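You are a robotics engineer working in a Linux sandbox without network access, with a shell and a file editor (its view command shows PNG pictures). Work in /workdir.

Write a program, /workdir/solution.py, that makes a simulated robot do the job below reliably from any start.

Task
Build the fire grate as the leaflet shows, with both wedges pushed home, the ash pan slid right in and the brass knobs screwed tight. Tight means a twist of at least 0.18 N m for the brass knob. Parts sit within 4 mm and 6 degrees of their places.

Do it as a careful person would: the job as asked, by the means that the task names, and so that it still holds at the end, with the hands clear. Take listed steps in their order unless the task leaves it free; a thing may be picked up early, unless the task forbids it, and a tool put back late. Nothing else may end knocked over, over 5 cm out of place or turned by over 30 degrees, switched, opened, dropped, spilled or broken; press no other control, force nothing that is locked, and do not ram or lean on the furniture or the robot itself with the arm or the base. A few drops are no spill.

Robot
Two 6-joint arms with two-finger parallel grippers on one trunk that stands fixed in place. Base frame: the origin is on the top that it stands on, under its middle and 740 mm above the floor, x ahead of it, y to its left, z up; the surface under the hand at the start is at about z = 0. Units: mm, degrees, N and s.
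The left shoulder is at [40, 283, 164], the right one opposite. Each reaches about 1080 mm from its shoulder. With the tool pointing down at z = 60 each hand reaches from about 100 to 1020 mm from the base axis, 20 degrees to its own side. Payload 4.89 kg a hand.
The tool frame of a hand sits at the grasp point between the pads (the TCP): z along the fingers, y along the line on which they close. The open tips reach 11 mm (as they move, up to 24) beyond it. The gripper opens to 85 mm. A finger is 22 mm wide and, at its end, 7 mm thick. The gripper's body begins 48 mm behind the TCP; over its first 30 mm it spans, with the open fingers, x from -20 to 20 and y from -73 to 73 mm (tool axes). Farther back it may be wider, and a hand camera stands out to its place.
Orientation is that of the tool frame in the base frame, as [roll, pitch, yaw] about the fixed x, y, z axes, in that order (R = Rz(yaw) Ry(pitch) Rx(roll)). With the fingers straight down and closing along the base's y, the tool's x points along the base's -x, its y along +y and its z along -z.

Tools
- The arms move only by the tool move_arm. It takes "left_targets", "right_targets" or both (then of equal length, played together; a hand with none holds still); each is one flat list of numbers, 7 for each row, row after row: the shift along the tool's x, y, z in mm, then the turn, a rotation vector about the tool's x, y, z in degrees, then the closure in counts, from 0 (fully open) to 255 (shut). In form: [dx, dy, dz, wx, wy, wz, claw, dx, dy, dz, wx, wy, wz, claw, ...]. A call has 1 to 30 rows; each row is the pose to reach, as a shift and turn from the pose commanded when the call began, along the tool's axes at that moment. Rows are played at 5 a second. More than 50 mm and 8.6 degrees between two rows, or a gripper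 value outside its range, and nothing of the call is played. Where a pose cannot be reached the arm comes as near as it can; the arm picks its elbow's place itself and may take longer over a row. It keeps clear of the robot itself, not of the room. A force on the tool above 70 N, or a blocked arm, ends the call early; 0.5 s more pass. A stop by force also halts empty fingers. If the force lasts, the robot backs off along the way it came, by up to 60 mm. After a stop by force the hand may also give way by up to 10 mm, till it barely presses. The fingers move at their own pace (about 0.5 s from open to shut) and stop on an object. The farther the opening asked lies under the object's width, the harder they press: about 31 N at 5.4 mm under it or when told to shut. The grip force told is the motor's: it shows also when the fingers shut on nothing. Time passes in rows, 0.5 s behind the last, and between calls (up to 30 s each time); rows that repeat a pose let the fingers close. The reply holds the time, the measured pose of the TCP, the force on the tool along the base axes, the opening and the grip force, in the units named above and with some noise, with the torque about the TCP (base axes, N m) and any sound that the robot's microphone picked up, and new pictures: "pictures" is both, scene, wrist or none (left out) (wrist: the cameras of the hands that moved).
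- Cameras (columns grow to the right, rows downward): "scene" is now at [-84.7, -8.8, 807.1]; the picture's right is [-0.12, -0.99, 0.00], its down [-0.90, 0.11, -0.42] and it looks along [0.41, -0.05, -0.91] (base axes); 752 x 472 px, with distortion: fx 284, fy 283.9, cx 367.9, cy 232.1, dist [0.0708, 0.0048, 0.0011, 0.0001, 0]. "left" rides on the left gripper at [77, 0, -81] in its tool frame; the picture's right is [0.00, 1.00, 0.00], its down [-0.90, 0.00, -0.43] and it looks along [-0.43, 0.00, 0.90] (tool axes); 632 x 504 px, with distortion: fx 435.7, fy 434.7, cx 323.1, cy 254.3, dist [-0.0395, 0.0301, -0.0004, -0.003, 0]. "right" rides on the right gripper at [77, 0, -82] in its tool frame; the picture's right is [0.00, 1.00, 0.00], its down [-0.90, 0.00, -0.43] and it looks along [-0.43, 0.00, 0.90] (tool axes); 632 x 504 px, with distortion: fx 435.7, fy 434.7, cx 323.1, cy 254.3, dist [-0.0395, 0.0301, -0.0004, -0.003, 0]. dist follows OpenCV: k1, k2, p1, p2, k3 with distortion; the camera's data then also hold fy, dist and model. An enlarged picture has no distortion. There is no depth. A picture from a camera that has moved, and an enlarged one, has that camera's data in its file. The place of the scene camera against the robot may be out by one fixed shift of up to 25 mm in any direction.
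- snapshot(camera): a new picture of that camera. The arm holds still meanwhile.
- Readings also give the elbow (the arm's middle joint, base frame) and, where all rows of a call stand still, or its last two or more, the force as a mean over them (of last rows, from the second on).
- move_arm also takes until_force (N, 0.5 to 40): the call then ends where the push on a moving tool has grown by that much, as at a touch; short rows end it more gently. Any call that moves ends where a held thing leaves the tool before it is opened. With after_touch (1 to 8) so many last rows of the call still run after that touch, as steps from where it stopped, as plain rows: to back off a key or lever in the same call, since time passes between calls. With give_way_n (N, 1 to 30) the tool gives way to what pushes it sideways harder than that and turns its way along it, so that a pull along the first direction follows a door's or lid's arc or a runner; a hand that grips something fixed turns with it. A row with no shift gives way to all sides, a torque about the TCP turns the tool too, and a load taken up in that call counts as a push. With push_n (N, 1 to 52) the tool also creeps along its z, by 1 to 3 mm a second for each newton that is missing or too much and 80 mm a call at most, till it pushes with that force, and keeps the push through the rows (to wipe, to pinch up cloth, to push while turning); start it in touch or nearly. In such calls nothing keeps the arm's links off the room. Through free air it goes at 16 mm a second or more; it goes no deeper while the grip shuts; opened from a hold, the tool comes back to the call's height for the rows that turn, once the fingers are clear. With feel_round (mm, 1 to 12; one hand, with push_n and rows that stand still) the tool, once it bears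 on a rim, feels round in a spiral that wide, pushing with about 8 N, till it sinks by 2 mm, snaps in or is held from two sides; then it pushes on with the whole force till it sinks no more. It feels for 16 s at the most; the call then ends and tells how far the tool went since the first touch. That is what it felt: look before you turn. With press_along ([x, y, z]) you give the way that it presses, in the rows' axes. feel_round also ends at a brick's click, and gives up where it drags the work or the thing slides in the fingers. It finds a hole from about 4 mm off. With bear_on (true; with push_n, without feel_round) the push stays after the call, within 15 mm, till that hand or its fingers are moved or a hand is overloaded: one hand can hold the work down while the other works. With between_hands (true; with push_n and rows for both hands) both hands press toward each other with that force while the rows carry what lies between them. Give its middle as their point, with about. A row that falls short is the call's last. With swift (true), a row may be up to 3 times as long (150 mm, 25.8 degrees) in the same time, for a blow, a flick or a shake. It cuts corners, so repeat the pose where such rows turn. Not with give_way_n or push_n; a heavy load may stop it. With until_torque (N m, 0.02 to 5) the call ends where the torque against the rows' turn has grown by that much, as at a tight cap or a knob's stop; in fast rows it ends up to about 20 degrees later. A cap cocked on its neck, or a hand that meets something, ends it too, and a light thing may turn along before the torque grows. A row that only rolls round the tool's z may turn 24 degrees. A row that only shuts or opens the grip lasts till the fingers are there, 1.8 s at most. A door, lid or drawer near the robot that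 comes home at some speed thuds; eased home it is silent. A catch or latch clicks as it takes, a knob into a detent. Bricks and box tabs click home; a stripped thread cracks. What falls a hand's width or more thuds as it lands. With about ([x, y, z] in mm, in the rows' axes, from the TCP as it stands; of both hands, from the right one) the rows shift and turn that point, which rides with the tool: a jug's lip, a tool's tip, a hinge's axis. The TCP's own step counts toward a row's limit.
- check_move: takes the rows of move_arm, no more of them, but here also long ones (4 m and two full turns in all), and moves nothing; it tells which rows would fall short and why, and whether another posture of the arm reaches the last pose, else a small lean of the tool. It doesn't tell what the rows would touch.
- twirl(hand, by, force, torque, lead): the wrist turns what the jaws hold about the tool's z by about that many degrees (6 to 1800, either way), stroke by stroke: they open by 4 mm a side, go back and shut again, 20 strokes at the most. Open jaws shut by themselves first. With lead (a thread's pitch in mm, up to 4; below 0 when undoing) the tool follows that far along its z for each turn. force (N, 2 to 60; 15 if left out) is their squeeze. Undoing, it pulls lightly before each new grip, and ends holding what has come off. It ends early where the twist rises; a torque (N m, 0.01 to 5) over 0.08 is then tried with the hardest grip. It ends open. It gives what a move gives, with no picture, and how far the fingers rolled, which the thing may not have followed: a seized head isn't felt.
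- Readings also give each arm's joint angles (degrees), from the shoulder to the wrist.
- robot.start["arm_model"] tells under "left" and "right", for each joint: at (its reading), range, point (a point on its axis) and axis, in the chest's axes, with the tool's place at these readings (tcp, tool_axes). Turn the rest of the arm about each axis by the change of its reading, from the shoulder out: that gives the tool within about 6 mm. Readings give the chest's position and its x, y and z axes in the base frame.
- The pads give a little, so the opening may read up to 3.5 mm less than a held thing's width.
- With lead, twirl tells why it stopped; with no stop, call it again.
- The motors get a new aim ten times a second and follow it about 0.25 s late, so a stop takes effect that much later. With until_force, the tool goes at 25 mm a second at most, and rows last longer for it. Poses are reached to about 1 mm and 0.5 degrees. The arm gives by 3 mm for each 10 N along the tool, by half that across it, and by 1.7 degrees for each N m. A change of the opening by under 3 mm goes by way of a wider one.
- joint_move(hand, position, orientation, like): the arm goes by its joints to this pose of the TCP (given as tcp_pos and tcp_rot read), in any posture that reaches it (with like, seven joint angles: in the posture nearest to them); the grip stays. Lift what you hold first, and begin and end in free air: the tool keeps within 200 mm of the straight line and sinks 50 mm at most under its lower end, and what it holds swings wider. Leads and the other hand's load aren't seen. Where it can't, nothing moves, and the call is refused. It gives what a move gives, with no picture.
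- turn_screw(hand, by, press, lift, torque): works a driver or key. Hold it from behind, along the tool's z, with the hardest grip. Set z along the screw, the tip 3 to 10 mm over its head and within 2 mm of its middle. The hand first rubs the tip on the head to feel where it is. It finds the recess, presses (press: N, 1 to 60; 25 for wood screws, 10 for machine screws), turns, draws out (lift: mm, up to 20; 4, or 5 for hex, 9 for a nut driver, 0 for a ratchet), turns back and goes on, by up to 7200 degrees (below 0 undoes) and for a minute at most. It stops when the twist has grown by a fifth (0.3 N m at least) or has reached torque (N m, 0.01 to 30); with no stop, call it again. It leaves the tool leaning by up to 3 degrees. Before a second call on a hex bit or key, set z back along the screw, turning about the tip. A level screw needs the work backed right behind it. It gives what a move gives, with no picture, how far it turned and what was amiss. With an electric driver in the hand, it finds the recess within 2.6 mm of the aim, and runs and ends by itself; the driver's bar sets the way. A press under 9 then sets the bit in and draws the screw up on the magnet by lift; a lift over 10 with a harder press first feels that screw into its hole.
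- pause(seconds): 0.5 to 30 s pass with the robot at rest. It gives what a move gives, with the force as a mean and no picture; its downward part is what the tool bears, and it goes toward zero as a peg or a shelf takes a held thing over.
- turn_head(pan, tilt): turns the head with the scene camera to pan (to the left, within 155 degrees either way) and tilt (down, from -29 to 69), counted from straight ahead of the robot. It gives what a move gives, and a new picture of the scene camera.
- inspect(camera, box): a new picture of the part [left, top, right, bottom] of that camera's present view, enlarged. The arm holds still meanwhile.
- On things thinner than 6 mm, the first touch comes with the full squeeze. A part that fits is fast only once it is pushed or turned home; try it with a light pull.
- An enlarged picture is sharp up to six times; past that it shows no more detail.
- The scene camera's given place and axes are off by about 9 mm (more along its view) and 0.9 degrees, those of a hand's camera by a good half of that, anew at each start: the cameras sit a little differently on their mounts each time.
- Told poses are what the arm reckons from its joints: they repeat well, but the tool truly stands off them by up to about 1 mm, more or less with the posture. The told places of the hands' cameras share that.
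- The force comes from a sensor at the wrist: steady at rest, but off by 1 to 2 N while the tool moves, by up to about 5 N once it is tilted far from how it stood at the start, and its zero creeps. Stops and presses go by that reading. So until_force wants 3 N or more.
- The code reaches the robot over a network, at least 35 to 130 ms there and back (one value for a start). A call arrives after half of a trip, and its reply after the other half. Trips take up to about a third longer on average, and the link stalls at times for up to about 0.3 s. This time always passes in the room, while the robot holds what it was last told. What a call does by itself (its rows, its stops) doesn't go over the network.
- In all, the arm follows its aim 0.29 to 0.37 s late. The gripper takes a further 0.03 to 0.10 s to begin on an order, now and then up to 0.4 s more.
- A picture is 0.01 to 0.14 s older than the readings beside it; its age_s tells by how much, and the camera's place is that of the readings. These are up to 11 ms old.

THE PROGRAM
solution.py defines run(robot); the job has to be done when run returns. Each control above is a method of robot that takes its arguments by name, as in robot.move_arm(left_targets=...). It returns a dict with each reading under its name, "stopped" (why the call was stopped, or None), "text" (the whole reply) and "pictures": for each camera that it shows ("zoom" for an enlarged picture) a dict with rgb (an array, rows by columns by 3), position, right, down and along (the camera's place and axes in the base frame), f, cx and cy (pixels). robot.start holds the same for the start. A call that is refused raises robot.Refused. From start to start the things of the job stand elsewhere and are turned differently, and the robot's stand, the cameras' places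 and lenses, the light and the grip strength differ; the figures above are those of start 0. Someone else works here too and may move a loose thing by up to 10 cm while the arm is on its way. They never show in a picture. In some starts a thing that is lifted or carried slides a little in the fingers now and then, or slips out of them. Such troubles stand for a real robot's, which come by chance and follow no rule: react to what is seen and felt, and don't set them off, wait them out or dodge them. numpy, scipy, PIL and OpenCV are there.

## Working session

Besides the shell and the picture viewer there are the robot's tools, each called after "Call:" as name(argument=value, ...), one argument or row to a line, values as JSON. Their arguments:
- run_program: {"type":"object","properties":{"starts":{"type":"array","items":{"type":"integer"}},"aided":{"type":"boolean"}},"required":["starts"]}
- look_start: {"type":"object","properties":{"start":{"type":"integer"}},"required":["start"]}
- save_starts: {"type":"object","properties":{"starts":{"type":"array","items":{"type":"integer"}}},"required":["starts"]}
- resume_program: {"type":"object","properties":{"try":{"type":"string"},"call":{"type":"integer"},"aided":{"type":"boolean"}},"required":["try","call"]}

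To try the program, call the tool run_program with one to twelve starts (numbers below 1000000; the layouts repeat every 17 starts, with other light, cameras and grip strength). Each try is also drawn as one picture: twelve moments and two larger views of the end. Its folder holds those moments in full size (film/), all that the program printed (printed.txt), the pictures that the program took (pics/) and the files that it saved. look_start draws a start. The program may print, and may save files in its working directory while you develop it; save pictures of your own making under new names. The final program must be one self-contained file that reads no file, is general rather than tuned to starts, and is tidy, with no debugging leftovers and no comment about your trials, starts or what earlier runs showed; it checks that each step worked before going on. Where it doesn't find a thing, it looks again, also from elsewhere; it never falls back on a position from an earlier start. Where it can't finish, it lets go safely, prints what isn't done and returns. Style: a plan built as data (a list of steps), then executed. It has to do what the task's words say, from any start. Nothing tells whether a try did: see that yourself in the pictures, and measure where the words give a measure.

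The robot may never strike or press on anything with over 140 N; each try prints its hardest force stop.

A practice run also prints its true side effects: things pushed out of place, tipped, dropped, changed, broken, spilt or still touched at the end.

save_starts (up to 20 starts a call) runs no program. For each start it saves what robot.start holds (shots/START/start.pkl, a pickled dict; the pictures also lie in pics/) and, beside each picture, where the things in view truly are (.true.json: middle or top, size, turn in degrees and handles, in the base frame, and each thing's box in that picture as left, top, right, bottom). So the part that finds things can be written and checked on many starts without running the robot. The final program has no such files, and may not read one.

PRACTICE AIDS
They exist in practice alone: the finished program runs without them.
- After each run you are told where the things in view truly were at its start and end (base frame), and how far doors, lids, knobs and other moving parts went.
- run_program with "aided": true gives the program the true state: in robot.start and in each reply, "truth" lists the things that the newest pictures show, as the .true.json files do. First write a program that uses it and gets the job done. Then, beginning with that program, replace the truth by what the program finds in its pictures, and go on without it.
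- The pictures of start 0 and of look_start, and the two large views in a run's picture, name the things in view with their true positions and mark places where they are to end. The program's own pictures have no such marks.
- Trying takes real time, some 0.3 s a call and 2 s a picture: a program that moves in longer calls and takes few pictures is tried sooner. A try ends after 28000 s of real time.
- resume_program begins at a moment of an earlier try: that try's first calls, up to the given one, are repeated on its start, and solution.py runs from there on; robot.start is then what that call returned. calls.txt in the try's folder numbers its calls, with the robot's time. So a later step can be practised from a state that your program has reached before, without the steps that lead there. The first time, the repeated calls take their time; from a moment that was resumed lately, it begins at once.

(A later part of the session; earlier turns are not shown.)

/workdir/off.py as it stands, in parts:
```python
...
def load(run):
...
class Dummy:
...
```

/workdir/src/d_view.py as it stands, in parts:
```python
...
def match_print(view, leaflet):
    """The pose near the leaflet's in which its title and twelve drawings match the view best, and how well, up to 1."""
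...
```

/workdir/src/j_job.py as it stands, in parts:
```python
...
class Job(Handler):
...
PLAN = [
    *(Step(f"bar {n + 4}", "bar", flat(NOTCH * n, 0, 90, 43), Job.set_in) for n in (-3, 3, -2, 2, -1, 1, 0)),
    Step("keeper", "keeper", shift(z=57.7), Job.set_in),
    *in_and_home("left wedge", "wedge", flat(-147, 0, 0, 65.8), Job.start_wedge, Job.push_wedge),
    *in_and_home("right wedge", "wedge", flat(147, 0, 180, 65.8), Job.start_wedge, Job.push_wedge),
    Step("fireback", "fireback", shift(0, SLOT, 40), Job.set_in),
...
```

```bash
cd /workdir/src; cat e_find.py
```

```text
# ---------------------------------------------------------------------------
# Finding things on the table
# ---------------------------------------------------------------------------

BORNE_OUT, CERTAIN = 0.6, 0.78
CELL = 2.0
CHART_SIZE = (396, 596)
CARGO = {"fireback holder": [("fireback", shift(z=8))], "post holder": [("post", shift(x, 0, 4)) for x in (-29, 29)]}
SCREENS = ("mast", "leaflet")
# The parts whose outline is the same either way up, and their heights.
REVERSIBLE = {"keeper": 8, "plain rail": 12, "twisted rail": 12, "pan": 24}
SIDES_UP = [turn(X, 0), turn(X, 90), turn(X, -90), turn(Y, -90), turn(Y, 90), turn(X, 180)]


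def with_cargo(body):
    return [body] + [Body(kind, local, body) for kind, local in CARGO.get(body.kind, ())]


def spread_out(points, count):
    chosen, distance = [], np.full(len(points), np.inf)
    while len(chosen) < min(count, len(points)):
        chosen.append(points[distance.argmax()])
        distance = np.minimum(distance, np.linalg.norm(points - chosen[-1], axis=1))
    return np.array(chosen)


@lru_cache(maxsize=None)
def stencil(kind):
    """For a thing that stands upright: its pose, points on its top, and points on the table around it."""
    group = with_cargo(Body(kind, np.eye(4)))
    corners = np.vstack([carry(b.T, b.shape.corners) for b in group])
    step = 1.0 + 0.012 * group[0].shape.radius
    axes = [np.arange(low, high, step) for low, high in zip(corners.min(0) - (9, 9, 0), corners.max(0) + 9)]
    grid = np.stack(np.meshgrid(*axes[:2], [0.0], indexing="ij"), -1)[:, :, 0]
    for z in np.arange(corners[:, 2].max() - 0.5, 0, -1.5):
        for body in group:
            bare = np.nonzero(grid[..., 2] == 0)
            grid[(*bare, 2)] = z * (body.shape.distance(carry(inv(body.T), grid[bare] + z * Z)) < step / 4)
    covered = grid[..., 2] > 0
    inward, outward = (step * cv2.distanceTransform(np.uint8(m), cv2.DIST_L2, 3) for m in (covered, ~covered))
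    top = spread_out(grid[np.abs(inward - 5) < 3.1], 50)
    grid[..., 2] = cv2.dilate(grid[..., 2], np.ones((2 * round(8 / step) + 1,) * 2))
    around = spread_out(grid[np.abs(outward - 6.5) < 1.7], 50)
    centre = np.r_[top[np.linalg.norm(top - top.mean(0), axis=1).argmin(), :2], 0]
    return pose(-centre), top - centre, around - centre


def overlap(body, others):
    points = carry(body.T, body.shape.points[::3])
    return any(np.mean(other.shape.distance(carry(inv(other.T), points)) < 1.0) > 0.12 for other in others)


def drift(body, T):
    """How far any corner of a body is from where it would be in another pose."""
    return np.abs(carry(body.T - T, body.shape.corners)).max()


def well_seen(sights):
    return sum(s.matches()[1] >= 12 for s in sights) >= 2


def refit(views, group, screens, mm, degrees):
    """Fits the first body of a group, which carries the others, where it stands. Returns the support."""
    scan(sights_of(views, group, screens), sliding(group[0], mm, degrees), 2.5)
    return settle(sights_of(views, group, screens), sliding(group[0], 3, 5))


class Chart:
    """Where, by several views, something other than the bare table or a known body is seen."""

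    def __init__(self, views, table, known):
        self.views, self.known, self.maps = views, list(known), []
        self.T = table.T @ shift(*-np.multiply(CHART_SIZE, CELL / 2))
        for view in views:
            free = self.uncovered(view, self.known)
            if free.sum() > 500:
                light = np.log(self.from_above(view, view.image ** 2 / 4 - 8) + 1e-3)
                hue, level = light[..., ::2] - light[..., 1:2], light[..., 1]
                odd_hue = np.linalg.norm(hue - np.median(hue[free], 0), axis=2)
                table_level = np.minimum(np.where(free, level, 0), np.percentile(level[free], 90))
                table_level = cv2.morphologyEx(np.float32(table_level), cv2.MORPH_CLOSE, np.ones((21, 21)))
                thing = np.maximum(ramp(odd_hue, 0.05, 0.12), ramp(table_level - level, 0.25, 0.6))
                self.maps.append((view, np.float32(np.dstack([thing * free, free]))))

    def from_above(self, view, image):
        L = (inv(view.T) @ self.T)[:3, [0, 1, 3]] * (CELL, CELL, 1)
        return cv2.warpPerspective(image, view.K @ L, CHART_SIZE, flags=cv2.INTER_LINEAR | cv2.WARP_INVERSE_MAP)

    def uncovered(self, view, bodies):
        mask = view.clear.copy()
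        for body in [*bodies, *view.grippers]:
            view.paint(mask, body.shape.solids, body.T, 0)
        return self.from_above(view, cv2.erode(mask, np.ones((5, 5)))) > 0

    def layer(self, z):
        """For each cell at a height, the share of views that see something along it."""
        total = np.zeros((*CHART_SIZE[::-1], 2), np.float32)
        for view, chart in self.maps:
            x, y, height = carry(inv(self.T), view.T[:3, 3])
            k = max(0.05, 1 - z / height)
            toward_camera = np.array([[k, 0, (1 - k) * x / CELL], [0, k, (1 - k) * y / CELL]])
            total += cv2.warpAffine(chart, toward_camera, CHART_SIZE)
        return np.pad((total[..., 0] + 0.04) / (total[..., 1] + 0.1), 120, constant_values=0.4)

    def guesses(self, kind, count):
        """The poses at which a thing's stencil suits the chart best, with their scores."""
        layer = lru_cache(maxsize=None)(self.layer)
        rest, top, around = stencil(kind)
        width, points, found = layer(0).shape[1], np.r_[top, around], []
        weights = np.r_[np.full(len(top), 1 / len(top)), np.full(len(around), -0.7 / len(around))]
        heights = 5 * np.rint(points[:, 2] / 5)
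        anchors = np.flatnonzero(layer(heights[np.abs(top[:, :2]).sum(1).argmin()]) > 0.45)
        best, best_yaw = np.zeros(len(anchors)), np.zeros(len(anchors))
        for yaw in np.arange(0, 360, 450 / SHAPES[kind].radius):
            offsets = np.rint(carry(turn(Z, yaw), points)[:, :2] / CELL).astype(int) @ (1, width)
            score = sum(w * layer(z).take(anchors + o) for w, z, o in zip(weights, heights, offsets))
            best_yaw[score > best] = yaw
            best = np.maximum(best, score)
        places = CELL * (np.c_[anchors % width, anchors // width] - 120)
        while len(found) < count and best.max(initial=0) > 0.35:
            i = best.argmax()
            found.append((float(best[i]), self.T @ flat(*places[i], best_yaw[i]) @ rest))
            best[np.linalg.norm(places - places[i], axis=1) < 20] = 0
        return found

    def find(self, kind, wanted):
        """Up to `wanted` things of a kind that are not yet known, each followed by what it carries."""
        trials, sure = [], {}
        for score, T in self.guesses(kind, 6 * wanted + 6):
            group = with_cargo(Body(kind, T))
            better = [body for body in sure if sure[body] > score + 0.12]
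            if len(better) < wanted and len(trials) < 3 * wanted + 6 and not overlap(group[0], self.known + better):
                share = refit(self.views, group, self.known + group, 8, 12)
                trials.append((share + score / 2, share, group))
                if share > CERTAIN and not overlap(group[0], sure):
                    sure[group[0]] = score
        found = []
        for _, share, group in sorted(trials, key=lambda trial: -trial[0]):
            if share > BORNE_OUT and len(found) < wanted and not overlap(group[0], self.known):
                found.append(group)
                self.known += group
        print('   find', kind, [(round(s, 2), round(2 * (m - s), 2)) for m, s, g in trials if g in found], 'not', max([(round(s, 2), round(2 * (m - s), 2)) for m, s, g in trials if not overlap(g[0], self.known)], default=0))  #DBG
        for view, chart in self.maps:
            chart *= self.uncovered(view, sum(found, []))[..., None]
        return sum(found, [])


def near_brass(view):
    warmth = np.log(view.image[..., 0] / view.image[..., 2])
    return cv2.dilate(np.uint8(warmth > np.median(warmth) + 0.15), np.ones((7, 7)))


def turned_over(part):
    return part.T @ shift(z=REVERSIBLE[part.kind]) @ turn(Y, 180)


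def at_rest(part):
    """Tidies the measured pose of a part: the right way up if both ways look alike, and level if it nearly is."""
    T = part.T
    if T[2, 2] < 0 and part.kind in REVERSIBLE:
        T = turned_over(part)
    if T[2, 2] > math.cos(2.5 / part.shape.radius) and abs(T[2, 3]) < 3:
        T = flat(*part.middle[:2], heading(T[:3, 0])) @ shift(*-part.shape.middle[:2])
    part.put(T)
    part.put(shift(z=max(0, -part.lowest)) @ T)
    return part


def tell_side_up(pan, views, screens):
    """Corrects which side of the pan is up, by whether the edge of its floor shows."""
    upright, overturned = sorted((pan.T, turned_over(pan)), key=lambda T: -T[2, 2])
    others = [body for body in screens if body is not pan]
    sights = sights_of(views, [Body("pan floor", upright)], [Body("pan", upright), *others])
    if sum(s.matches()[1] for s in sights) > 200:
        pan.put(upright if support(sights) > 0.22 else overturned)


class Clues:
    """The edges in some views that no known body explains, and the points in space at which they meet."""

    def __init__(self, views, table, known, brass=False):
        self.views, self.known, self.brass = views, list(known), brass
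        self.maps = [self.unexplained(view, table) for view in views]
        grid = carry(table.T, np.mgrid[-396:400:8, -596:600:8, 6:170:10].reshape(3, -1).T)
        near, seen = np.zeros((2, len(grid)))
        for view, maps in zip(views, self.maps):
            local = carry(inv(view.T), grid)
            distance = maps.min(0)[view.cells(view.pixels(local))]
            seen += distance < UNSEEN
            near += (distance < UNSEEN) & (distance * local[:, 2] < 6 * view.focal[0])
        share = near / (seen + 1)
        self.points, self.weights = grid[share > 0.55], share[share > 0.55] ** 8

    def unexplained(self, view, table):
        """Edge maps of what is not known, in which what lies behind known bodies counts as unseen."""
        mask, covered = np.zeros((2, *view.clear.shape), np.uint8)
        view.paint(mask, [box(x, x + 99, y, y + 99, 0, 0) for x in range(-396, 396, 99) for y in range(-594, 594, 99)],
                   table.T, 1)
        for body in [*view.grippers, *(body for body in self.known if body.kind in SCREENS)]:
            view.paint(mask, body.shape.solids, body.T, 0)
        mask = cv2.erode(mask & view.clear, np.ones((9, 9)))
        for body in self.known:
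            view.paint(covered, body.shape.solids, body.T, 1)
            sight = Sight(view, body, self.known, most=3000)
            ends = [view.pixels(carry(sight.L, sight.points + mm * sight.tangents)) for mm in (-2, 2)]
            if len(sight.points):
                cv2.polylines(mask, np.stack(ends, 1).round().astype(np.int32), False, 0, 5)
        maps = view.edge_maps((mask & near_brass(view) if self.brass else mask) > 0)
        return np.where((covered >= mask) & (maps > 3), UNSEEN, maps)

    def spots(self, count):
        """The places at which most is unexplained."""
        weights, found = self.weights.copy(), []
        centres = self.points[np.argsort(-weights)[:3000:6]]
        around = cdist(centres, self.points)
        while len(found) < count and weights.any():
            best = ((around < 40) @ weights).argmax()
            found.append(centres[best])
            weights[around[best] < 160] = 0
        return found

    def guess(self, shape, side_up, rng, count=12000):
        """The pose with about that side up in which a shape explains the clues best."""
        probe = cdist(spread_out(shape.points, 40), shape.points).argmin(1)
        points, tangents = shape.points[probe] - shape.middle, shape.tangents[probe]

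        def score(R, t, tolerance):
            t[:, 2] = np.maximum(t[:, 2], -(R[:, 2] @ points.T).min(1))
            return sum(view.fitness(maps, R, t, points, tangents, tolerance, unseen=0.22)
                       for view, maps in zip(self.views, self.maps))

        angles = np.c_[rng.normal(size=(count, 2)) * rng.choice([2, 12, 25], (count, 1)), rng.uniform(0, 360, count)]
        R = Rotation.from_euler("xyz", angles, degrees=True).as_matrix() @ side_up[:3, :3]
        t = rng.choice(self.points, count, p=self.weights / self.weights.sum())
        t -= np.einsum("nij,nj->ni", R, rng.choice(points, count))
        t[::2, 2] = 0
        scores = np.concatenate([score(R[i:i + 1000], t[i:i + 1000], 8) for i in range(0, count, 1000)])
        for keep, tolerance in ((80, 7), (60, 6), (40, 5), (30, 4), (20, 3), (10, 2.5), (5, 2), (3, 2)):
            each = 1200 // keep
            best = np.repeat(np.argsort(-scores)[:keep], each)
            steps = rng.normal(size=(keep, each, 6)) * tolerance * rng.uniform(0.2, 0.9, (keep, each, 1))
            steps[:, 0] = 0
            steps = steps.reshape(-1, 6) / np.r_[1, 1, 1, np.sqrt(shape.half @ shape.half - shape.half ** 2)]
            R, t = R[best] @ Rotation.from_rotvec(steps[:, 3:]).as_matrix(), t[best] + steps[:, :3]
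            scores = score(R, t, tolerance).reshape(keep, -1)
            scores = np.where(scores == scores.max(1, keepdims=True), scores, 0).ravel()
        return pose(t[scores.argmax()], R[scores.argmax()]) @ pose(-shape.middle)

    def freshness(self, sights):
        """The share of a body's outline that lies on unexplained edges."""
        hits = sum(s.view.fitness(self.maps[self.views.index(s.view)], s.body.T[None, :3, :3], s.body.T[None, :3, 3],
                                  s.points[s.outline], s.tangents[s.outline], 2, unseen=0)[0] for s in sights)
        return hits / (sum(s.matches()[1] for s in sights) + 4)

    def merit(self, body, likely=False):
        """Fits a body, and tells how well the views bear it out; 0 if they don't, or if nothing carries it."""
        before, slack = body.T, sliding if likely else floating
        scan(sights_of(self.views, [body], self.known), slack(body, 3, 250 / body.shape.radius), 2)
        for _ in range(3):
            sights = sights_of(self.views, [body], self.known)
            share = settle(sights, slack(body, 3, 10)) + 0.2 * self.brass
        fresh, seen = self.freshness(sights) + 0.1 * self.brass, sum(s.matches()[1] for s in sights)
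        if likely and drift(body, before) < 8:
            share, fresh = share + 0.08, fresh + 0.2
        merit = (2 * share + fresh) * (seen / (seen + 1.5 * body.shape.radius / body.shape.spacing)) ** 2
        gaps = [max(separation(body, other, 9), 0 if other.kind in CARGO else -9) for other in self.known]
        rest = min(body.lowest, *gaps)
        return merit * (well_seen(sights) and share > 0.74 and fresh > 0.38 and merit > 1.86 and abs(rest) < 4.5)

    def find(self, kind, likely):
        """A part of a kind, in one of the likely poses or in any other; or None."""
        rng = np.random.default_rng(0)
        merits = {body: self.merit(body, level) for level in (True, False) for body in (Body(kind, T) for T in likely)}
        for _ in range(3):
            guesses = [Body(kind, self.guess(SHAPES[kind], side_up, rng)) for side_up in SIDES_UP if self.weights.any()]
            for body in guesses:
                merits[body] = self.merit(body)
                self.weights[np.linalg.norm(self.points - body.middle, axis=1) < 35] = 0
            best = max(merits, key=merits.get)
            if merits[best]:
                print('   found', kind, round(merits[best], 2), best.middle, best.T[2, :3])  #DBG
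                return at_rest(best)
        print('   not found', kind)  #DBG
        return None
```

```bash
cd /workdir/src; cat f_rig.py g_survey.py
```

```text
# ---------------------------------------------------------------------------
# The robot: readings, clearance, paths and pictures
# ---------------------------------------------------------------------------

ROOMY = 30.0
ROW_MM, ROW_DEGREES, CALL_ROWS = 45.0, 7.8, 22
LINK_MARGIN, THING_MARGIN, BASE_MARGIN, OWN_ARM_MARGIN, OTHER_ARM_MARGIN = 8.0, 16.0, 22.0, 32.0, 28.0


class Trouble(Exception):
    """Something went otherwise than planned."""


def camera_pose(picture):
    u, _, v = np.linalg.svd(np.c_[picture["right"], picture["down"], picture["along"]])
    return pose(picture["position"], u @ v)


def between(A, B, share):
    return A @ twist(share * untwist(inv(A) @ B))


def raised(T, mm):
    return shift(z=mm) @ T


def ball_gap(a, b):
    return (cdist(a[:, :3], b[:, :3]) - a[:, 3:] - b[:, 3]).min()


class Posture:
    """An arm with its tool at T; `load` is a kind of thing and its pose in the tool's axes."""

    def __init__(self, arm, T, opening, load=None):
        self.q = arm.kinematics.joints(T)
        self.gripper = gripper(T, opening)
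        self.bodies = [self.gripper] + ([Body(load[0], T @ load[1])] if load else [])
        self.balls = np.full((1, 4), -1e4) if self.q is None else arm.kinematics.balls(self.q, T)

    @cached_property
    def dots(self):
        """The gripper, and then any load, as balls of no size."""
        return [np.pad(carry(body.T, body.shape.cloud[thinned(len(body.shape.cloud), 200)]), ((0, 0), (0, 1)))
                for body in self.bodies]

    @cached_property
    def whole(self):
        """All that the other arm has to keep off, as balls; it may come nearer to a load than to the hand."""
        balls = self.balls + np.outer(BALL_LINKS == 0, (0, 0, 0, BASE_MARGIN))
        return np.vstack([balls, self.dots[0], *(dots - (0, 0, 0, 12) for dots in self.dots[1:])])


class Arm(Body):
    def __init__(self, hand, start):
        super().__init__("arm", np.eye(4))
        root = np.add(start["chest position"], start["arm_model"][hand]["point"][0])
        self.hand, self.side, self.kinematics = hand, np.sign(root[1]), Kinematics(hand, root)
        self.read(start)
        self.aim, self.jaws, self.held, self.other = self.T, OPEN, None, None
        self.nominal_mount = inv(self.T) @ camera_pose(start["pictures"][hand])
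        self.mount = Body("mount", self.nominal_mount)

    def read(self, reply):
        position, angles, self.force, self.opening = (
            np.array(reply[f"{self.hand}_{key}"], float) for key in ("tcp_pos", "tcp_rot", "contact_force", "opening"))
        self.local = pose(position, Rotation.from_euler("xyz", angles, degrees=True).as_matrix())

    def posture(self, T=None):
        """The arm with its present grip, where it is or at T."""
        load = self.held and (self.held.kind, self.held.local)
        return Posture(self, self.T if T is None else T, max(self.opening, self.jaws), load)

    @cached_property
    def stands(self):
        """Postures to wait in, the best first; the later ones swing the shoulder out of the way."""
        places = ((2, 460, 410), (-25, 460, 410), (2, 330, 640), (30, 330, 640), (60, 330, 560), (-40, 260, 720),
                  (-75, 380, 500), (-110, 380, 500), (100, 260, 720))
        return [Posture(self, self.kinematics.from_polar((*place, 0, 90, 0)), OPEN) for place in places]

    @property
    def base(self):
        return self.stands[0].whole[:FIXED_BALLS]


class Rig:
    def __init__(self, robot):
        self.robot = robot
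        self.arms = [Arm(hand, robot.start) for hand in HANDS]
        self.arms[0].other, self.arms[1].other = self.arms[::-1]
        self.head = Body("mount", camera_pose(robot.start["pictures"]["scene"]))
        self.overview = self.view(robot.start["pictures"]["scene"], None)
        self.bodies = [Body("mast", np.eye(4))]
        self.wall = math.inf

    def call(self, name, **arguments):
        try:
            reply = getattr(self.robot, name)(**arguments)
        except self.robot.Refused as refusal:
            raise Trouble(f"{name} was refused: {refusal}") from refusal
        for arm in self.arms:
            if f"{arm.hand}_tcp_pos" in reply:
                arm.read(reply)
        return reply

    # Clearance

    def clearance(self, posture, other, ignore=(), limit=ROOMY):
        """The room in mm around a posture, less the margins; `other` holds the balls of the other arm."""
        if posture.q is None:
            return -ROOMY
        balls, dots, whole = posture.balls, np.vstack(posture.dots), posture.whole
        moving, inner = balls[BALL_LINKS > 0], balls[BALL_LINKS < 3]
        room = min(limit, 5 * (np.minimum(posture.q - JOINT_LOW, JOINT_HIGH - posture.q).min() - 2),
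                   self.wall - (whole[FIXED_BALLS:, 1] + whole[FIXED_BALLS:, 3].clip(0)).max() - LINK_MARGIN,
                   (moving[:, 2] - moving[:, 3]).min() - LINK_MARGIN,
                   ball_gap(dots, balls[BALL_LINKS < 6]) - LINK_MARGIN,
                   ball_gap(dots, inner[FIXED_BALLS:]) - OWN_ARM_MARGIN,
                   ball_gap(np.r_[posture.dots[0], balls[BALL_LINKS > 4]], inner) - OWN_ARM_MARGIN,
                   ball_gap(whole, other) - OTHER_ARM_MARGIN)
        for body in self.bodies:
            if room > 0 and body not in ignore and body.on not in self.arms:
                room = min(separation(mine, body, room) for mine in posture.bodies)
                near = moving[np.linalg.norm(moving[:, :3] - body.middle, axis=1) < body.shape.radius + 110]
                if len(near):
                    local = carry(inv(body.T), near[:, :3])
                    distance = np.maximum(body.shape.distance(local), np.linalg.norm(
                        (np.abs(local - body.shape.middle) - body.shape.half).clip(0), axis=1))
                    room = min(room, (distance - near[:, 3]).min() - THING_MARGIN)
        return room

    def withdrawn(self, arm, most):
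        """The tool's pose once it is drawn back along the fingers as far as the arm has room."""
        other, loose = arm.other.posture().balls, [body for body in self.bodies if body.kind not in SCREENS]
        poses = [arm.aim @ shift(z=-back) for back in range(0, most + 1, 5)]
        least = min(0.0, self.clearance(arm.posture(poses[0]), other, loose)) - 5
        return list(takewhile(lambda T: self.clearance(arm.posture(T), other, loose) > least, poses))[-1]

    # Paths

    def headroom(self, posture, other):
        """The room around a posture on a path, which keeps the gripper and its load off the table too."""
        return min(self.clearance(posture, other), *(body.lowest for body in posture.bodies))

    def leg_is_clear(self, arm, other, a, b, margin):
        distance, angle = gap(arm.kinematics.from_polar(a), arm.kinematics.from_polar(b))
        length, done = max(distance + 3 * angle, 4 * np.abs(b - a)[[0, 3, 4, 5]].max(), 1.0), 0.0
        while True:
            room = self.headroom(arm.posture(arm.kinematics.from_polar(a + (b - a) * done / length)), other)
            if room < margin or done == length:
                return room >= margin
            done = min(length, done + max(room, 5.0))

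    def route(self, arm, goal, other):
        """A clear path to the goal past a posture of the other arm, or None."""
        first, last = (min(12.0, self.headroom(arm.posture(T), other.whole) - 1.0) for T in (arm.aim, goal))
        if last <= -1:
            return None
        a, b = arm.kinematics.polar(arm.aim), arm.kinematics.polar(goal)
        up, rng = np.eye(6)[2], np.random.default_rng(0)
        hub = np.array([25, 430, 380, 0, 90, (a[5] + b[5]) / 2])
        level = [[a + up * max(0, height - a[2]), b + up * max(0, height - b[2])]
                 for height in (min(a[2], b[2]), *(max(a[2], b[2]) + np.arange(0, 200, 30)))]
        roundabout = [[end + rng.uniform(0, 1, 6) * rng.integers(0, 2, 6) * (hub - end)
                       + rng.normal(size=6) * (8, 50, 40, 0, 0, 25) * n / 100 for end in (a, b)] for n in range(150)]
        for margin, ways in ((22.0, level), (max(2.0, min(first, last)), level + roundabout)):
            for p, q in ways:
                legs = (a, p, first), (p, q, margin), (q, b, last)
                if all(self.leg_is_clear(arm, other.whole, *leg) for leg in legs[::2] + legs[1:2]):
                    return [arm.kinematics.from_polar(c) for leg in legs for c in np.linspace(*leg[:2], 25)]
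        return None

    def stands_clear_of(self, arm, postures):
        """The arm's waiting postures that leave room for these postures of the other one."""
        for stand in arm.stands:
            if (all(ball_gap(p.whole, stand.whole) > OTHER_ARM_MARGIN + 1 for p in postures)
                    and self.clearance(stand, arm.other.base) > 5):
                yield stand

    def travel(self, arm, goal, later=()):
        """Goes through free air to the goal. The other arm first makes way for that and for the later postures."""
        for _ in range(3):
            for stand in self.stands_clear_of(arm.other, [arm.posture(goal), *later]):
                path = self.route(arm, goal, stand)
                if path and self.reach(arm.other, stand.gripper.T):
                    return self.follow(arm, path)
            here, home = (arm.kinematics.polar(T) for T in (arm.aim, arm.stands[0].gripper.T))
            homeward = [(home - here) * share * (1, 1, rise, 1, 1, 0) for share in (0.6, 0.3, 1) for rise in (1, 0.3)]
            outward = [(0, out, up, 0, 0, 0) for up in (50, 20, 0) for out in (50, 25)]
            if not any(self.reach(arm, arm.kinematics.from_polar(here + step)) for step in homeward + outward):
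                break
        raise Trouble(f"there is no clear way for the {arm.hand} arm")

    def reach(self, arm, goal):
        """Goes to the goal if the way is clear while the other arm stays. True if it is there."""
        if sum(gap(arm.T, goal)) < 4:
            return True
        path = self.route(arm, goal, arm.other.posture())
        if path:
            self.follow(arm, path)
        return path is not None

    def park(self, arm):
        if not self.reach(arm, arm.stands[0].gripper.T):
            self.travel(arm, arm.stands[0].gripper.T)

    def follow(self, arm, path, pace=1.0):
        """Plays a path that starts and ends gently, and checks that the arm got there."""
        path = [arm.aim, *path]
        effort = np.cumsum([0] + [max(np.divide(gap(A, B), (ROW_MM, ROW_DEGREES))) + 1e-9
                                  for A, B in zip(path, path[1:])])
        speeds = [1.0]
        while sum(speeds) * pace < effort[-1] or len(speeds) < 2:
            speeds = [min(1.0, 0.4 * (i + 1), 0.3 * (len(speeds) - i + 1)) for i in range(len(speeds) + 1)]
        marks = np.interp(np.cumsum(speeds[:-1]) / sum(speeds) * effort[-1], effort, np.arange(len(path)))
        rows = [between(path[int(m)], path[int(m) + 1], m % 1) for m in marks] + [path[-1]] * 2
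        for chunk in np.array_split(rows, math.ceil(len(rows) / CALL_ROWS)):
            stopped = self.play(arm, chunk)["stopped"]
            distance, angle = gap(arm.T, chunk[-1])
            if stopped or distance > 8 or angle > 3:
                raise Trouble(f"the {arm.hand} arm ended {distance:.0f} mm short ({stopped or 'no stop was told'})")

    def play(self, arm, poses, **options):
        rows = [float(v) for T in poses for v in (*untwist(inv(arm.aim) @ T), round(255 * (1 - arm.jaws / OPEN)))]
        far = gap(arm.aim, poses[-1])[0] > 120
        reply = self.call("move_arm", **{f"{arm.hand}_targets": rows}, **options)
        unsure = far or reply["stopped"] or "push_n" in options or gap(arm.T, poses[-1])[0] > 3
        arm.aim = arm.T if unsure else between(poses[-1], arm.T, 0.4)
        return reply

    def touch(self, arm, goal, force, step=3.0):
        """Moves straight toward the goal until the push grows by the force. True if it did."""
        distance, angle = gap(arm.aim, goal)
        count = int(np.clip(max(distance / step, angle / 5), 1, 28)) + 1
        poses = [between(arm.aim, goal, (i + 1) / count) for i in range(count)]
        return bool(self.play(arm, poses, until_force=force)["stopped"])

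    def set_jaws(self, arm, opening):
        arm.jaws = min(opening, OPEN)
        self.play(arm, [arm.aim] * 2)

    # Pictures

    def view(self, picture, arm):
        tool = np.eye(4)
        if arm:
            tool = pose(arm.T[:3, 3], (camera_pose(picture) @ inv(arm.nominal_mount))[:3, :3])
        postures = [each.posture() for each in self.arms]
        return View(picture, tool, arm.mount if arm else self.head, np.vstack([p.balls for p in postures]),
                    [p.gripper for p in postures])

    def snap(self, arm):
        return self.view(self.call("snapshot", camera=arm.hand)["pictures"][arm.hand], arm)

    def zoom(self, point, width, arm=None):
        """An enlarged picture, from the head or a hand, that is about `width` mm wide at the point."""
        camera, T = (arm.hand, arm.T @ arm.mount.T) if arm else ("scene", self.head.T)
        lens = self.robot.start["pictures"][camera]
        size, local = np.array(lens["rgb"].shape[1::-1]), carry(inv(T), point)
        half = size / 2 * np.clip(width * lens["f"] / np.linalg.norm(local) / size[0], 1 / 6, 1)
        centre = np.clip(lens["f"] * local[:2] / local[2] + (lens["cx"], lens["cy"]), half, size - half)
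        frame = [int(v) for v in (*(centre - half), *(centre + half))]
        return self.view(self.call("inspect", camera=camera, box=frame)["pictures"]["zoom"], arm)

    def aim_camera(self, arm, point, bearings, dip, distance, postures=()):
        """Points a hand's camera at a point along about one of the bearings, clear of the other arm's postures."""
        present = arm.other.posture()
        other = np.vstack([p.whole for p in (present, *postures)])
        screens = [body for body in self.bodies if body.kind in SCREENS]
        choices = sorted(product(range(-90, 91, 15), (0, -15, 15, -30), (1, 0.8, 1.25), bearings),
                         key=lambda c: abs(c[0]) + 2 * abs(c[1]) + 100 * abs(c[2] - 1))
        for swerve, lean, scale, bearing in choices:
            camera = (pose(point) @ turn(Z, bearing + swerve + 90) @ turn(X, 90 + max(20, dip + lean))
                      @ shift(z=-distance * scale))
            goal = camera @ inv(arm.nominal_mount)
            posture = arm.posture(goal)
            ray = np.pad(np.linspace(point, camera[:3, 3], 20)[2:-2], ((0, 0), (0, 1)))
            if (ball_gap(ray, np.r_[posture.balls, present.balls]) > 10 and self.clearance(posture, other) > 15
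                    and all(body.shape.nearest(carry(inv(body.T), ray[:, :3]), 10) >= 10 for body in screens)
                    and self.reach(arm, goal)):
                return True
        return False

    def look_at(self, arm, point, bearing, dip=65, distance=400):
        """A picture of a point from about the given direction, or None if the hand has no such view."""
        return self.snap(arm) if self.aim_camera(arm, point, [bearing], dip, distance) else None


# ---------------------------------------------------------------------------
# Looking over the table
# ---------------------------------------------------------------------------

ON_TABLE = {"pan": 1, "keeper": 1, "plain rail": 1, "twisted rail": 1, "bar": 7, "knob": 2, "wedge": 2}
PARTS = {"fireback": 1, "post": 2, **ON_TABLE}
LAID_OUT = {"fireback holder": 1, "post holder": 1, **ON_TABLE}
WALL_GAP = 8.0
# Spots on the hand's own half of the table (from the table's middle), each with the bearing to look along.
SURVEY_ROUNDS = ([(-200, 170, -160), (-130, 340, 135), (-30, 470, 90), (210, 340, 10)],
                 [(200, 480, 70), (30, 280, 0), (-150, 500, 120), (-280, 250, 170), (-200, 0, -130)])


class Bench(Rig):
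    """The rig, and what it knows of the things on the table."""

    def __init__(self, robot):
        super().__init__(robot)
        self.table = Body("table", shift(350))
        self.leaflet = Body("leaflet", shift(550))
        self.frame = Body("frame", shift(350))
        self.lost, self.haunts = [], []
        self.searches = 0

    def parts(self, kind=None):
        return [body for body in self.bodies if body.kind in PARTS and kind in (None, body.kind)]

    # The first look round

    def survey(self):
        close_views, views = self.get_bearings(), self.head_views()
        if not self.find_leaflet():
            raise Trouble("the leaflet was not found")
        self.fit_furniture([self.overview, *views])
        for spots in SURVEY_ROUNDS:
            views += self.hand_views(spots)
            chart = Chart(views, self.table, self.bodies)
            found = [body for kind, count in LAID_OUT.items() for body in chart.find(kind, count)]
            fine_tune(close_views + views, [self.frame, *found], self.bodies + found)
            self.fit_furniture([self.overview, *views])
            missing = Counter(PARTS) - Counter(body.kind for body in found)
            if not missing:
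                break
        for body in found:
            body.put(body.T @ turn(Z, 180 * (body.kind == "fireback" and body.T[0, 1] < 0)))
        self.bodies += found
        self.lost = [Body(kind, self.table.T) for kind in missing.elements()]
        self.search_table(views)

    def get_bearings(self):
        """Finds the table, the leaflet and the frame. Returns the views of the frame that calibrate the cameras."""
        self.leaflet.local, _ = match_print(self.overview, self.leaflet)
        self.bodies.append(self.leaflet)
        scan(sights_of([self.overview], [self.table], self.bodies), sliding(self.table, 200, 8), 9, 25000)
        self.place_wall(doubt=30)
        for arm in self.arms:
            self.park(arm)
        self.bodies.append(self.frame)
        for swerve in (0, 30, -30):
            self.frame.local = self.find_frame()
            bearings = np.add((90, 0, -90, -180), swerve)
            left, right = (self.circle(arm, self.frame.middle, arm.side * bearings, 65) for arm in self.arms)
            views = [self.zoom(self.frame.middle, 520), *left, *right]
            if min(len(left), len(right)) > 1 and calibrate(views, self.frame) > 0.7:
                return views
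            self.head.local = camera_pose(self.robot.start["pictures"]["scene"])
            for arm in self.arms:
                arm.mount.local = arm.nominal_mount
        raise Trouble("the cameras do not agree on the frame")

    def fit_furniture(self, views):
        for body, doubt in ((self.leaflet, 10), (self.table, 70)):
            scan(sights_of(views, [body], self.bodies), sliding(body, doubt, 3), 5, 2500)
            adjust(sights_of(views, [body], self.bodies), [sliding(body, 10, 2)], (6, 4, 3, 2))
        sure = support(sights_of(views, [self.table], self.bodies)) > 0.35
        self.place_wall(doubt=0 if sure else 30)

    def place_wall(self, doubt):
        self.wall = carry(self.table.T, self.table.shape.half * Y)[1] + WALL_GAP - doubt

    def find_leaflet(self):
        """Looks for the leaflet's print from the head, and failing that from the hands. True if it was seen."""
        middle = self.leaflet.middle
        for arm in (None, *self.arms):
            view = self.look_at(arm, middle, 0, 40, 520) if arm else self.zoom(middle, 1100)
            place, likeness = match_print(view, self.leaflet) if view else (None, 0)
            print('   leaflet', round(likeness, 2), view and round(drift(self.leaflet, place)))  #DBG
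            if arm:
                self.park(arm)
            if likeness > 0.48:
                self.leaflet.put(place if drift(self.leaflet, place) > 12 else self.leaflet.T)
                return True
        return False

    def find_frame(self):
        middle = self.table.T[:3, 3]
        for arm in (None, *self.arms):
            view, trials = self.look_at(arm, middle, 0, distance=480) if arm else self.zoom(middle, 750), []
            for yaw in range(0, 360, 90) if view else ():
                frame = Body("frame", pose(middle) @ turn(Z, yaw))
                scan(sights_of([view], [frame]), sliding(frame, 200, 50), 10, 20000)
                level = frame.T
                adjust(sights_of([view], [frame]), [Slack(frame, (8, 8, 15, 1, 1, 3))], (8, 6, 4, 3, 2, 1.5))
                trials.append((support(sights_of([view], [frame])), yaw, level))
            print('   frame', [round(t[0], 2) for t in trials])  #DBG
            if arm:
                self.park(arm)
            if trials and max(trials)[0] > 0.7:
                return max(trials)[2]
        raise Trouble("the frame was not found")

    def head_views(self):
        return [self.zoom(carry(self.table.T, (x, y, 0)), 900) for x in (190, -170) for y in (-270, 270)]

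    def hand_views(self, spots):
        views = []
        for arm in self.arms:
            views += [self.look_at(arm, carry(self.table.T, (x, arm.side * y, 0)), arm.side * bearing)
                      for x, y, bearing in spots]
            self.park(arm)
        return list(filter(None, views))

    def circle(self, arm, spot, bearings, dip):
        """A hand's pictures of one spot from several sides."""
        views = [self.look_at(arm, spot, bearing, dip, 340) for bearing in bearings]
        self.park(arm)
        return list(filter(None, views))

    # Looking again

    def lose(self, part):
        part.put(part.T)
        self.bodies.remove(part)
        self.lost.append(part)

    def has_moved(self, body, views):
        """Whether the views show that a body is not where it is thought to be."""
        double = Body(body.kind, body.T)
        sights = sights_of(views, [double], [other for other in self.bodies if other is not body])
        if not well_seen(sights) or sum(s.matches()[1] for s in sights) < 5 * body.shape.radius / body.shape.spacing:
            return False
        share = settle(sights, floating(double, 2, 3))
        if share < 0.65 or drift(double, body.T) > 5: print('   doubt', body.kind, body.middle.round(), round(share, 2), round(drift(double, body.T), 1))  #DBG
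        return share < (0.45 if body.on is self.frame else 0.55) or drift(double, body.T) > 8

    def refind_frame(self, views):
        before = self.frame.local
        scan(sights_of(views, [self.frame], self.bodies), sliding(self.frame, 120, 45), 9, 20000)
        if refit(views, [self.frame], self.bodies, 5, 3) < BORNE_OUT:
            self.frame.local = before

    def search(self, views):
        """Checks the known things against the views, and looks in them for the lost ones."""
        if self.has_moved(self.frame, views):
            self.refind_frame(views)
        for part in self.parts():
            if part.on not in self.arms and self.has_moved(part, views):
                self.lose(part)
        self.dump('search', views)  #DBG
        for part in sorted(self.lost, key=lambda part: -part.shape.radius) * min(2, len(self.lost)):
            kind, likely = part.kind, [body.T for body in (part, *self.haunts) if body.kind == part.kind]
            found = part in self.lost and Clues(views, self.table, self.bodies, kind == "knob").find(kind, likely)
            if found:
                self.lost.remove(part)
                self.bodies.append(found)
        for pan in self.parts("pan"):
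            if pan.on is None:
                tell_side_up(pan, views, self.bodies)

    def search_around(self, point):
        """Searches one spot, from other sides each time."""
        self.searches += 1
        spot, bearings = np.r_[point[:2], 30], np.arange(90, -200, -120) + 45 * self.searches % 120
        near, far = sorted(self.arms, key=lambda arm: -arm.side * spot[1])
        views = self.circle(near, spot, near.side * bearings, 60) + self.circle(far, spot, far.side * bearings[1:], 60)
        self.search([self.zoom(spot, 560), *views])

    def search_table(self, views):
        """Follows up what views of the whole table leave unexplained, until nothing is lost."""
        for spot in Clues(views, self.table, self.bodies).spots(6) if self.lost else ():
            if self.lost:
                self.search_around(spot)

    def take_stock(self, spot):
        """Looks at what lies around a spot, and farther afield while anything is lost."""
        self.find_leaflet()
        self.search_around(spot)
        for part in list(self.lost):
            if part in self.lost and math.dist(part.middle[:2], spot[:2]) > 80:
                self.search_around(part.middle)
        if self.lost:
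            self.search_table(self.head_views() + self.hand_views(sum(SURVEY_ROUNDS, [])))
```

```bash
cd /workdir; cat off.py; cat > t83.py <<'E'
from off import *
import tracemalloc, resource
st=pickle.load(open('runs/028_start91/start.pkl','rb'))
job=Job(Dummy(st),PLAN)
print('rss before', resource.getrusage(0).ru_maxrss/1e3)
tracemalloc.start(); t=time.process_time()
print(match_print(job.overview,job.leaflet), time.process_time()-t)
print('peak MB',tracemalloc.get_traced_memory()[1]/1e6, 'rss', resource.getrusage(0).ru_maxrss/1e3)
E
python3 t83.py; cat src/y_dev.py
```

```text
import pickle,sys,time,glob,os
for f in sorted(glob.glob('/workdir/src/[a-w]_*.py')): exec(compile(open(f).read(),f,'exec'))
from tile import tile,gam
np.set_printoptions(suppress=True,precision=2,linewidth=170)
M0=twist([77,0,-81,-20,-20,88.38])
KIN={h:Kinematics(h,(60,420*(1 if h=='left' else -1),164)) for h in HANDS}
def told(p):
    u,_,w=np.linalg.svd(np.c_[p['right'],p['down'],p['along']]); return pose(p['position'],u@w)
def load(run):
    L=pickle.load(open(f'/workdir/runs/{run}/log.pkl','rb'))
    mounts={h:Body('mount',M0.copy()) for h in HANDS}; mounts['scene']=Body('mount',told(L[0]['pic']))
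    st=pickle.load(open(f'/workdir/shots/{run.split("start")[1]}/start.pkl','rb'))
    V=[]
    for l in L:
        both=l.get('both') or {h:pose(st[h+'_tcp_pos'])@DOWN for h in HANDS}
        balls=np.vstack([KIN[h].balls(KIN[h].joints(both[h]),both[h]) for h in HANDS])
        gs=[Body('gripper',both[h]) for h in HANDS]
        for g in gs: g.shape=gripper_shape(85)
        tool=np.eye(4) if l['cam']=='scene' else pose(l['tcp'][:3,3],told(l['pic'])[:3,:3]@M0[:3,:3].T)
        v=View(l['pic'],tool,mounts[l['cam']],balls,gs); v.tag=l['tag']; v.cam=l['cam']; v.told=told(l['pic']); V.append(v)
    return V,mounts
def draw(v,bodies,g=.7,screens=None):
    im=gam(v.rgb[...,::-1],g).copy(); m=v.clear.copy()
    for b in v.grippers: v.paint(m,b.shape.solids,b.T,0)
    im[cv2.morphologyEx(m,cv2.MORPH_GRADIENT,np.ones((2,2)))>0]=(255,0,255)
    for s in sights_of([v],bodies,bodies if screens is None else screens):
        uv,_,_,ok=s.project()
        for q,o in zip(uv[ok],s.outline[ok]): cv2.circle(im,tuple(int(round(a*16)) for a in q),14,(0,0,255) if o else (0,255,0),-1,cv2.LINE_AA,4)
    return im
def xyy(T): return np.r_[T[:2,3],heading(T[:3,0])]
def loadcal(s):
    V,M=load(f'006_start{s}'); m,F=pickle.load(open('/workdir/cal.pkl','rb'))[s]
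    for k in M: M[k].local=m[k]
    return V,M,Body('frame',F)
def ray(v,u,w): return v.T[:3,3],unit(v.T[:3,:3]@np.r_[((u,w)-v.centre)/v.focal,1])
def tri(*o):
    A=np.zeros((3,3));b=np.zeros(3)
    for n,u,w in o:
        c,d=ray(n,u,w); P=np.eye(3)-np.outer(d,d); A+=P; b+=P@c
    return np.linalg.solve(A,b)
def on(v,u,w,ax=2,val=0):
    c,d=ray(v,u,w); return c+d*(val-c[ax])/d[ax]
import json
class Dummy:
    class Refused(Exception): pass
    def __init__(s,start): s.start=start
def start_of(run):
    p=f'/workdir/runs/{run}/start.pkl'
    return pickle.load(open(p if os.path.exists(p) else f'/workdir/shots/{run.split("start")[1]}/start.pkl','rb'))
def pic(path):
    d=json.load(open(path[:-4]+'.json')); d['rgb']=cv2.imread(path)[...,::-1].copy(); return d
def pic_views(job,run,lo,hi):
    V=[]
    for f in sorted(glob.glob(f'/workdir/runs/{run}/pics/*.png'))[3:][lo:hi]:
        p=pic(f); cam=f.split('_')[-1][:-4]
        for a in job.arms: a.local=camera_pose(p)@inv(a.nominal_mount) if a.hand==cam else a.stands[0].gripper.T
        V.append(job.view(p,{a.hand:a for a in job.arms}.get(cam))); V[-1].cam=cam
    return V
RESUME,LAST=None,99
exec(compile(open('/workdir/src/y_dev.py').read(),'y_dev','exec')); np.set_printoptions(precision=1)
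def job_at(run,ck=0,cls=None,robot=None):
    c=pickle.load(open(f'/workdir/runs/{run}/ck{ck if isinstance(ck,str) else "%02d"%ck}.pkl','rb')); job=(cls or Job)(robot or Dummy(start_of(run)),PLAN)
    load_state(job,c); return job
def why(self,p,other,ignore=()):
    if p.q is None: return 'reach'
    balls,dots,whole=p.balls,np.vstack(p.dots),p.whole; moving=balls[BALL_LINKS>0]; m=np.minimum(p.q-JOINT_LOW,JOINT_HIGH-p.q)
    r={'joint%d'%m.argmin():5*(m.min()-2),'wall':self.wall-(whole[6:,1]+whole[6:,3]).max()-LINK_MARGIN,'table':(moving[:,2]-moving[:,3]).min()-LINK_MARGIN,
       'wrist':ball_gap(dots,balls[BALL_LINKS<6])-LINK_MARGIN,'own':ball_gap(np.r_[p.dots[0],balls[BALL_LINKS>4]],balls[BALL_LINKS<3])-OWN_ARM_MARGIN,'other':ball_gap(whole,other)-OTHER_ARM_MARGIN}
    for i,b in enumerate(self.bodies):
        if b not in ignore and b.on not in self.arms:
            r[b.kind+str(i)]=min(separation(x,b,30) for x in p.bodies); l=carry(inv(b.T),moving[:,:3])
            r['link-'+b.kind+str(i)]=(np.maximum(b.shape.distance(l),np.linalg.norm((np.abs(l-b.shape.middle)-b.shape.half).clip(0),axis=1))-moving[:,3]).min()-THING_MARGIN
    k=min(r,key=r.get); return '%s:%.0f'%(k,r[k])
def load_views(d):
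    V=[]
    for png,f,c,clear,T,gs in d:
        G=[Body('gripper',g) for g,o in gs]
        for g,(_,o) in zip(G,gs): g.shape=gripper_shape(round(o))
        v=View(dict(rgb=cv2.imdecode(png,1),f=f[0],fy=f[1],cx=c[0],cy=c[1]),T,Body('mount',np.eye(4)),[],G); v.clear=np.unpackbits(clear).reshape(v.clear.shape); V.append(v)
    return V
def read_log(run):
    f=open(f'/workdir/runs/{run}/log.pkl','rb'); L={}
    while True:
        try: n,*rest=pickle.load(f); L[n]=rest
        except EOFError: return L
def show_log(run,lo,hi):
    for n,(name,kw,r) in read_log(run).items():
        if lo<=n<=hi and name in('move_arm','twirl'):
            h=kw.get('hand') or [k for k in kw if 'targets' in k][0].split('_')[0]
            print(n,name,h,len(kw.get(h+'_targets',[]))//7,kw.get('until_force',''),r['time'],r[h+'_tcp_pos'],'F',r[h+'_contact_force'],'w',r[h+'_opening'],r[h+'_finger_force'],(r['stopped'] or '')[:70])
def at_call(job,L,n):
    for a in job.arms: a.read(L[n][2]); a.aim=a.T; a.jaws=float(a.opening)
def views_named(job,run,lo,hi):
    V=[]
    for f in sorted(glob.glob(f'/workdir/runs/{run}/pics/*.png'),key=lambda f:int(os.path.basename(f).split('_')[0])):
        n=int(os.path.basename(f).split('_')[0])
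        if lo<=n<=hi:
            p=pic(f); cam=f.split('_')[-1][:-4]
            for a in job.arms: a.local=camera_pose(p)@inv(a.nominal_mount) if a.hand==cam else a.stands[0].gripper.T
            V.append(job.view(p,{a.hand:a for a in job.arms}.get(cam))); V[-1].cam=cam; V[-1].n=n
    return V
def resurvey(run):
    """Redoes the survey of a clean run from its pictures (needs shots/<start>)."""
    job=Job(Dummy(start_of(run)),PLAN); V=views_named(job,run,1,70)
    job.leaflet.local,_=match_print(job.overview,job.leaflet); job.bodies.append(job.leaflet)
    scan(sights_of([job.overview],[job.table],job.bodies),sliding(job.table,200,8),9,25000)
    job.zoom=lambda *a:V[0]; job.bodies.append(job.frame); job.frame.local=job.find_frame(); del job.zoom
    k=[i for i,v in enumerate(V) if v.cam=='zoom'][1]; close=V[1:k+1]; print('cal',calibrate(close,job.frame)); views=V[k+1:k+13]
    job.leaflet.local,_=match_print(job.overview,job.leaflet); job.fit_furniture([job.overview,*views])
    chart=Chart(views,job.table,job.bodies); found=[b for kind,n in LAID_OUT.items() for b in chart.find(kind,n)]
    fine_tune(close+views,[job.frame,*found],job.bodies+found); job.fit_furniture([job.overview,*views]); job.bodies+=found
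    job.robot.n=0; job.robot.last=dict(job.robot.start)
    for a in job.arms: a.read(job.robot.start)
    d=os.getcwd(); os.chdir(f'/workdir/runs/{run}'); job.checkpoint(PLAN[0],True); os.chdir(d); return job
rss before 132.536
(array([[  1. ,   0. ,   0. , 472. ],
       [ -0. ,   1. ,   0. ,  67.9],
       [  0. ,   0. ,   1. ,   0. ],
       [  0. ,   0. ,   0. ,   1. ]]), np.float64(0.6168399911006786)) 1.6869251340000002
peak MB 1258.88351 rss 1343.184


# ---- development harness ----
import pickle, time, os, traceback
np.set_printoptions(suppress=True, precision=1, linewidth=200)
class Counting:
    def __init__(s, robot, n): s.r, s.n, s.start, s.Refused, s.last = robot, n, robot.start, robot.Refused, {}
    def __getattr__(s, name):
        def f(**kw):
            s.n += 1
            r = getattr(s.r, name)(**kw)
            if 'left_tcp_pos' in r: s.last = r
            s.truth = r.get('truth') or []
            with open('log.pkl', 'ab') as fh: pickle.dump((s.n, name, kw, {k: ({c: {a: b for a, b in p.items() if a != 'rgb'} for c, p in v.items()} if k == 'pictures' else v) for k, v in r.items()}), fh)
            if name not in ('snapshot', 'inspect'):
                extra = [l[:230] for l in r['text'].split('\n') if not l.startswith(('left_', 'right_', 'time', 'chest', 'head', 'left joints', 'right joints', 'stops so', 'hardest press'))]
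                if extra: print('      [%d]' % s.n, *[e.replace('the force on the tool changed by as much as was asked; the commanded pose now lies on the row\'s line, as far along as the tool got', 'touch') for e in extra])
            return r
        return f
def _note(self, tag, views, bodies, *info):
    print('    ', tag, self.robot.n, *info); ims = []
    for v in views:
        im = np.zeros((504, 752, 3), np.uint8); im[:v.size[1], :v.size[0]] = (255 * (v.rgb[..., ::-1] / 255.) ** .7)
        for s in sights_of([v], bodies, self.bodies):
            uv, _, _, ok = s.project()
            for q, o in zip(uv[ok], s.outline[ok]): cv2.circle(im, tuple(int(round(a * 16)) for a in q), 13, ((0, 0, 255) if s.body is bodies[0] else (255, 128, 0)) if o else (0, 255, 0), -1, cv2.LINE_AA, 4)
        ims.append(im[:, :v.size[0]])
    cv2.imwrite('o%04d_%s.jpg' % (self.robot.n, tag), np.hstack(ims))
def _say(self, arm, tag, *info): print('    ', tag, self.robot.n, *info, 'F', arm.force, 'M', (np.array(self.robot.last[arm.hand + '_wrist_torque']) * 100).round(), 'w', arm.opening)
def _tell(self, m): print('   move', m.part.kind, m.part.T[:3, 3].round(), m.arm.hand, 'at', m.grasp.hold[:3, 3], 'z', m.grasp.take[:3, 2], 'open', m.opening, 'cost %.1f' % m.cost)
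def _blame(self, e): print('   @', self.robot.n, '/'.join(f.name for f in traceback.extract_tb(e.__traceback__)[1:]), '' if isinstance(e, Trouble) else 'BUG ' + traceback.format_exc()[-400:])
def dump_views(views): return [(cv2.imencode('.png', v.rgb)[1], v.focal, v.centre, np.packbits(v.clear), v.T, [(g.T, g.shape.solids[0][:, 1].min() * 2) for g in v.grippers]) for v in views]
def _dump(self, tag, views): pickle.dump(dict(lost=[(b.kind, b.T) for b in self.lost], bodies=[(b.kind, b.T) for b in self.bodies], table=self.table.T, views=dump_views(views)), open('%s%04d.pkl' % (tag, self.robot.n), 'wb')) if self.lost else None
def _checkpoint(job, step, calm):
    B = job.bodies; i = [s.name for s in PLAN].index(step.name)
    if any(a.held for a in job.arms): B = B + job.arms
    name = 'ck%02d.pkl' % i if calm else 'ck%02d_%d.pkl' % (i, job.robot.n)
    pickle.dump(dict(n=job.robot.n, step=i, calm=calm, bodies=[(b.kind, b.local, b.on and B.index(b.on)) for b in job.bodies], table=job.table.T, wall=job.wall, head=job.head.T,
                     lost=[(b.kind, b.T) for b in job.lost], done={k: B.index(b) for k, b in job.done.items() if b in B}, current=job.current.T, taken_from=job.taken_from, haunts=[(b.kind, b.T) for b in job.haunts if not b.on],
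                     arms=[(a.mount.T, a.aim, a.jaws) for a in job.arms], last={k: v for k, v in job.robot.last.items() if k not in ('pictures', 'truth')}), open(name, 'wb'))
    print('CK', name[2:-4], step.name, 'call', job.robot.n, 't', job.robot.last.get('time'), 'cpu', round(time.process_time()))
    return i >= LAST
Rig.note, Rig.say, Rig.tell, Rig.blame, Rig.dump, Rig.checkpoint = _note, _say, _tell, _blame, _dump, _checkpoint
def load_state(job, c):
    B = job.bodies = [Body(k, T) for k, T, _ in c['bodies']]
    for b, (_, _, on) in zip(B, c['bodies']):
        b.on = None if on is None else (B + job.arms)[on]
        if b.on in job.arms: b.on.held = b
        if b.kind in ('frame', 'leaflet'): setattr(job, b.kind, b)
    job.table.local, job.wall, job.head.local = c['table'], c['wall'], c['head']
    for a, (m, aim, jaws) in zip(job.arms, c['arms']): a.read(c['last']); a.mount.local, a.aim, a.jaws = m, a.T if aim is None else aim, jaws
    job.haunts = [Body(s.kind, s.goal, job.frame) for s in PLAN if not s.finishing] + [Body(*x) for x in c.get('haunts', [])]
    job.lost = [Body(*x) for x in c.get('lost', [])]; job.current = Body('knob', c.get('current', job.frame.T)); job.taken_from = c.get('taken_from')
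    job.done = {k: B[i] for k, i in c['done'].items()} if 'done' in c else {s.name: job.occupant(s) for s in PLAN}
real_run = run
def run(robot):
    try:
        if not RESUME:
            pickle.dump(dict(robot.start), open('start.pkl', 'wb'))
            if 'experiment' not in globals(): return real_run(Counting(robot, 0))
            job = Job(Counting(robot, 0), PLAN); job.survey()
        else:
            import glob; f = min(glob.glob(RESUME), key=lambda f: abs(pickle.load(open(f, 'rb')).get('time', 0) - robot.start['time']))
            c = pickle.load(open(f, 'rb')); c['last'] = c['last'] or dict(robot.start)
            robot = Counting(robot, c['n']); robot.start = pickle.load(open(os.path.dirname(f) + '/start.pkl', 'rb')); pickle.dump(robot.start, open('start.pkl', 'wb')); robot.last = c['last']
            job = Job(robot, PLAN); load_state(job, c)
            if not c.get('calm', True): job.attempt(job.review, job.current.middle)
        if 'experiment' in globals(): experiment(job)
        job.carry_out(); print('undone', [s.name for s in job.undone()][:3])
    except Exception: print(traceback.format_exc())
    finally: print((' ' * 100 + '\n') * 40)
```

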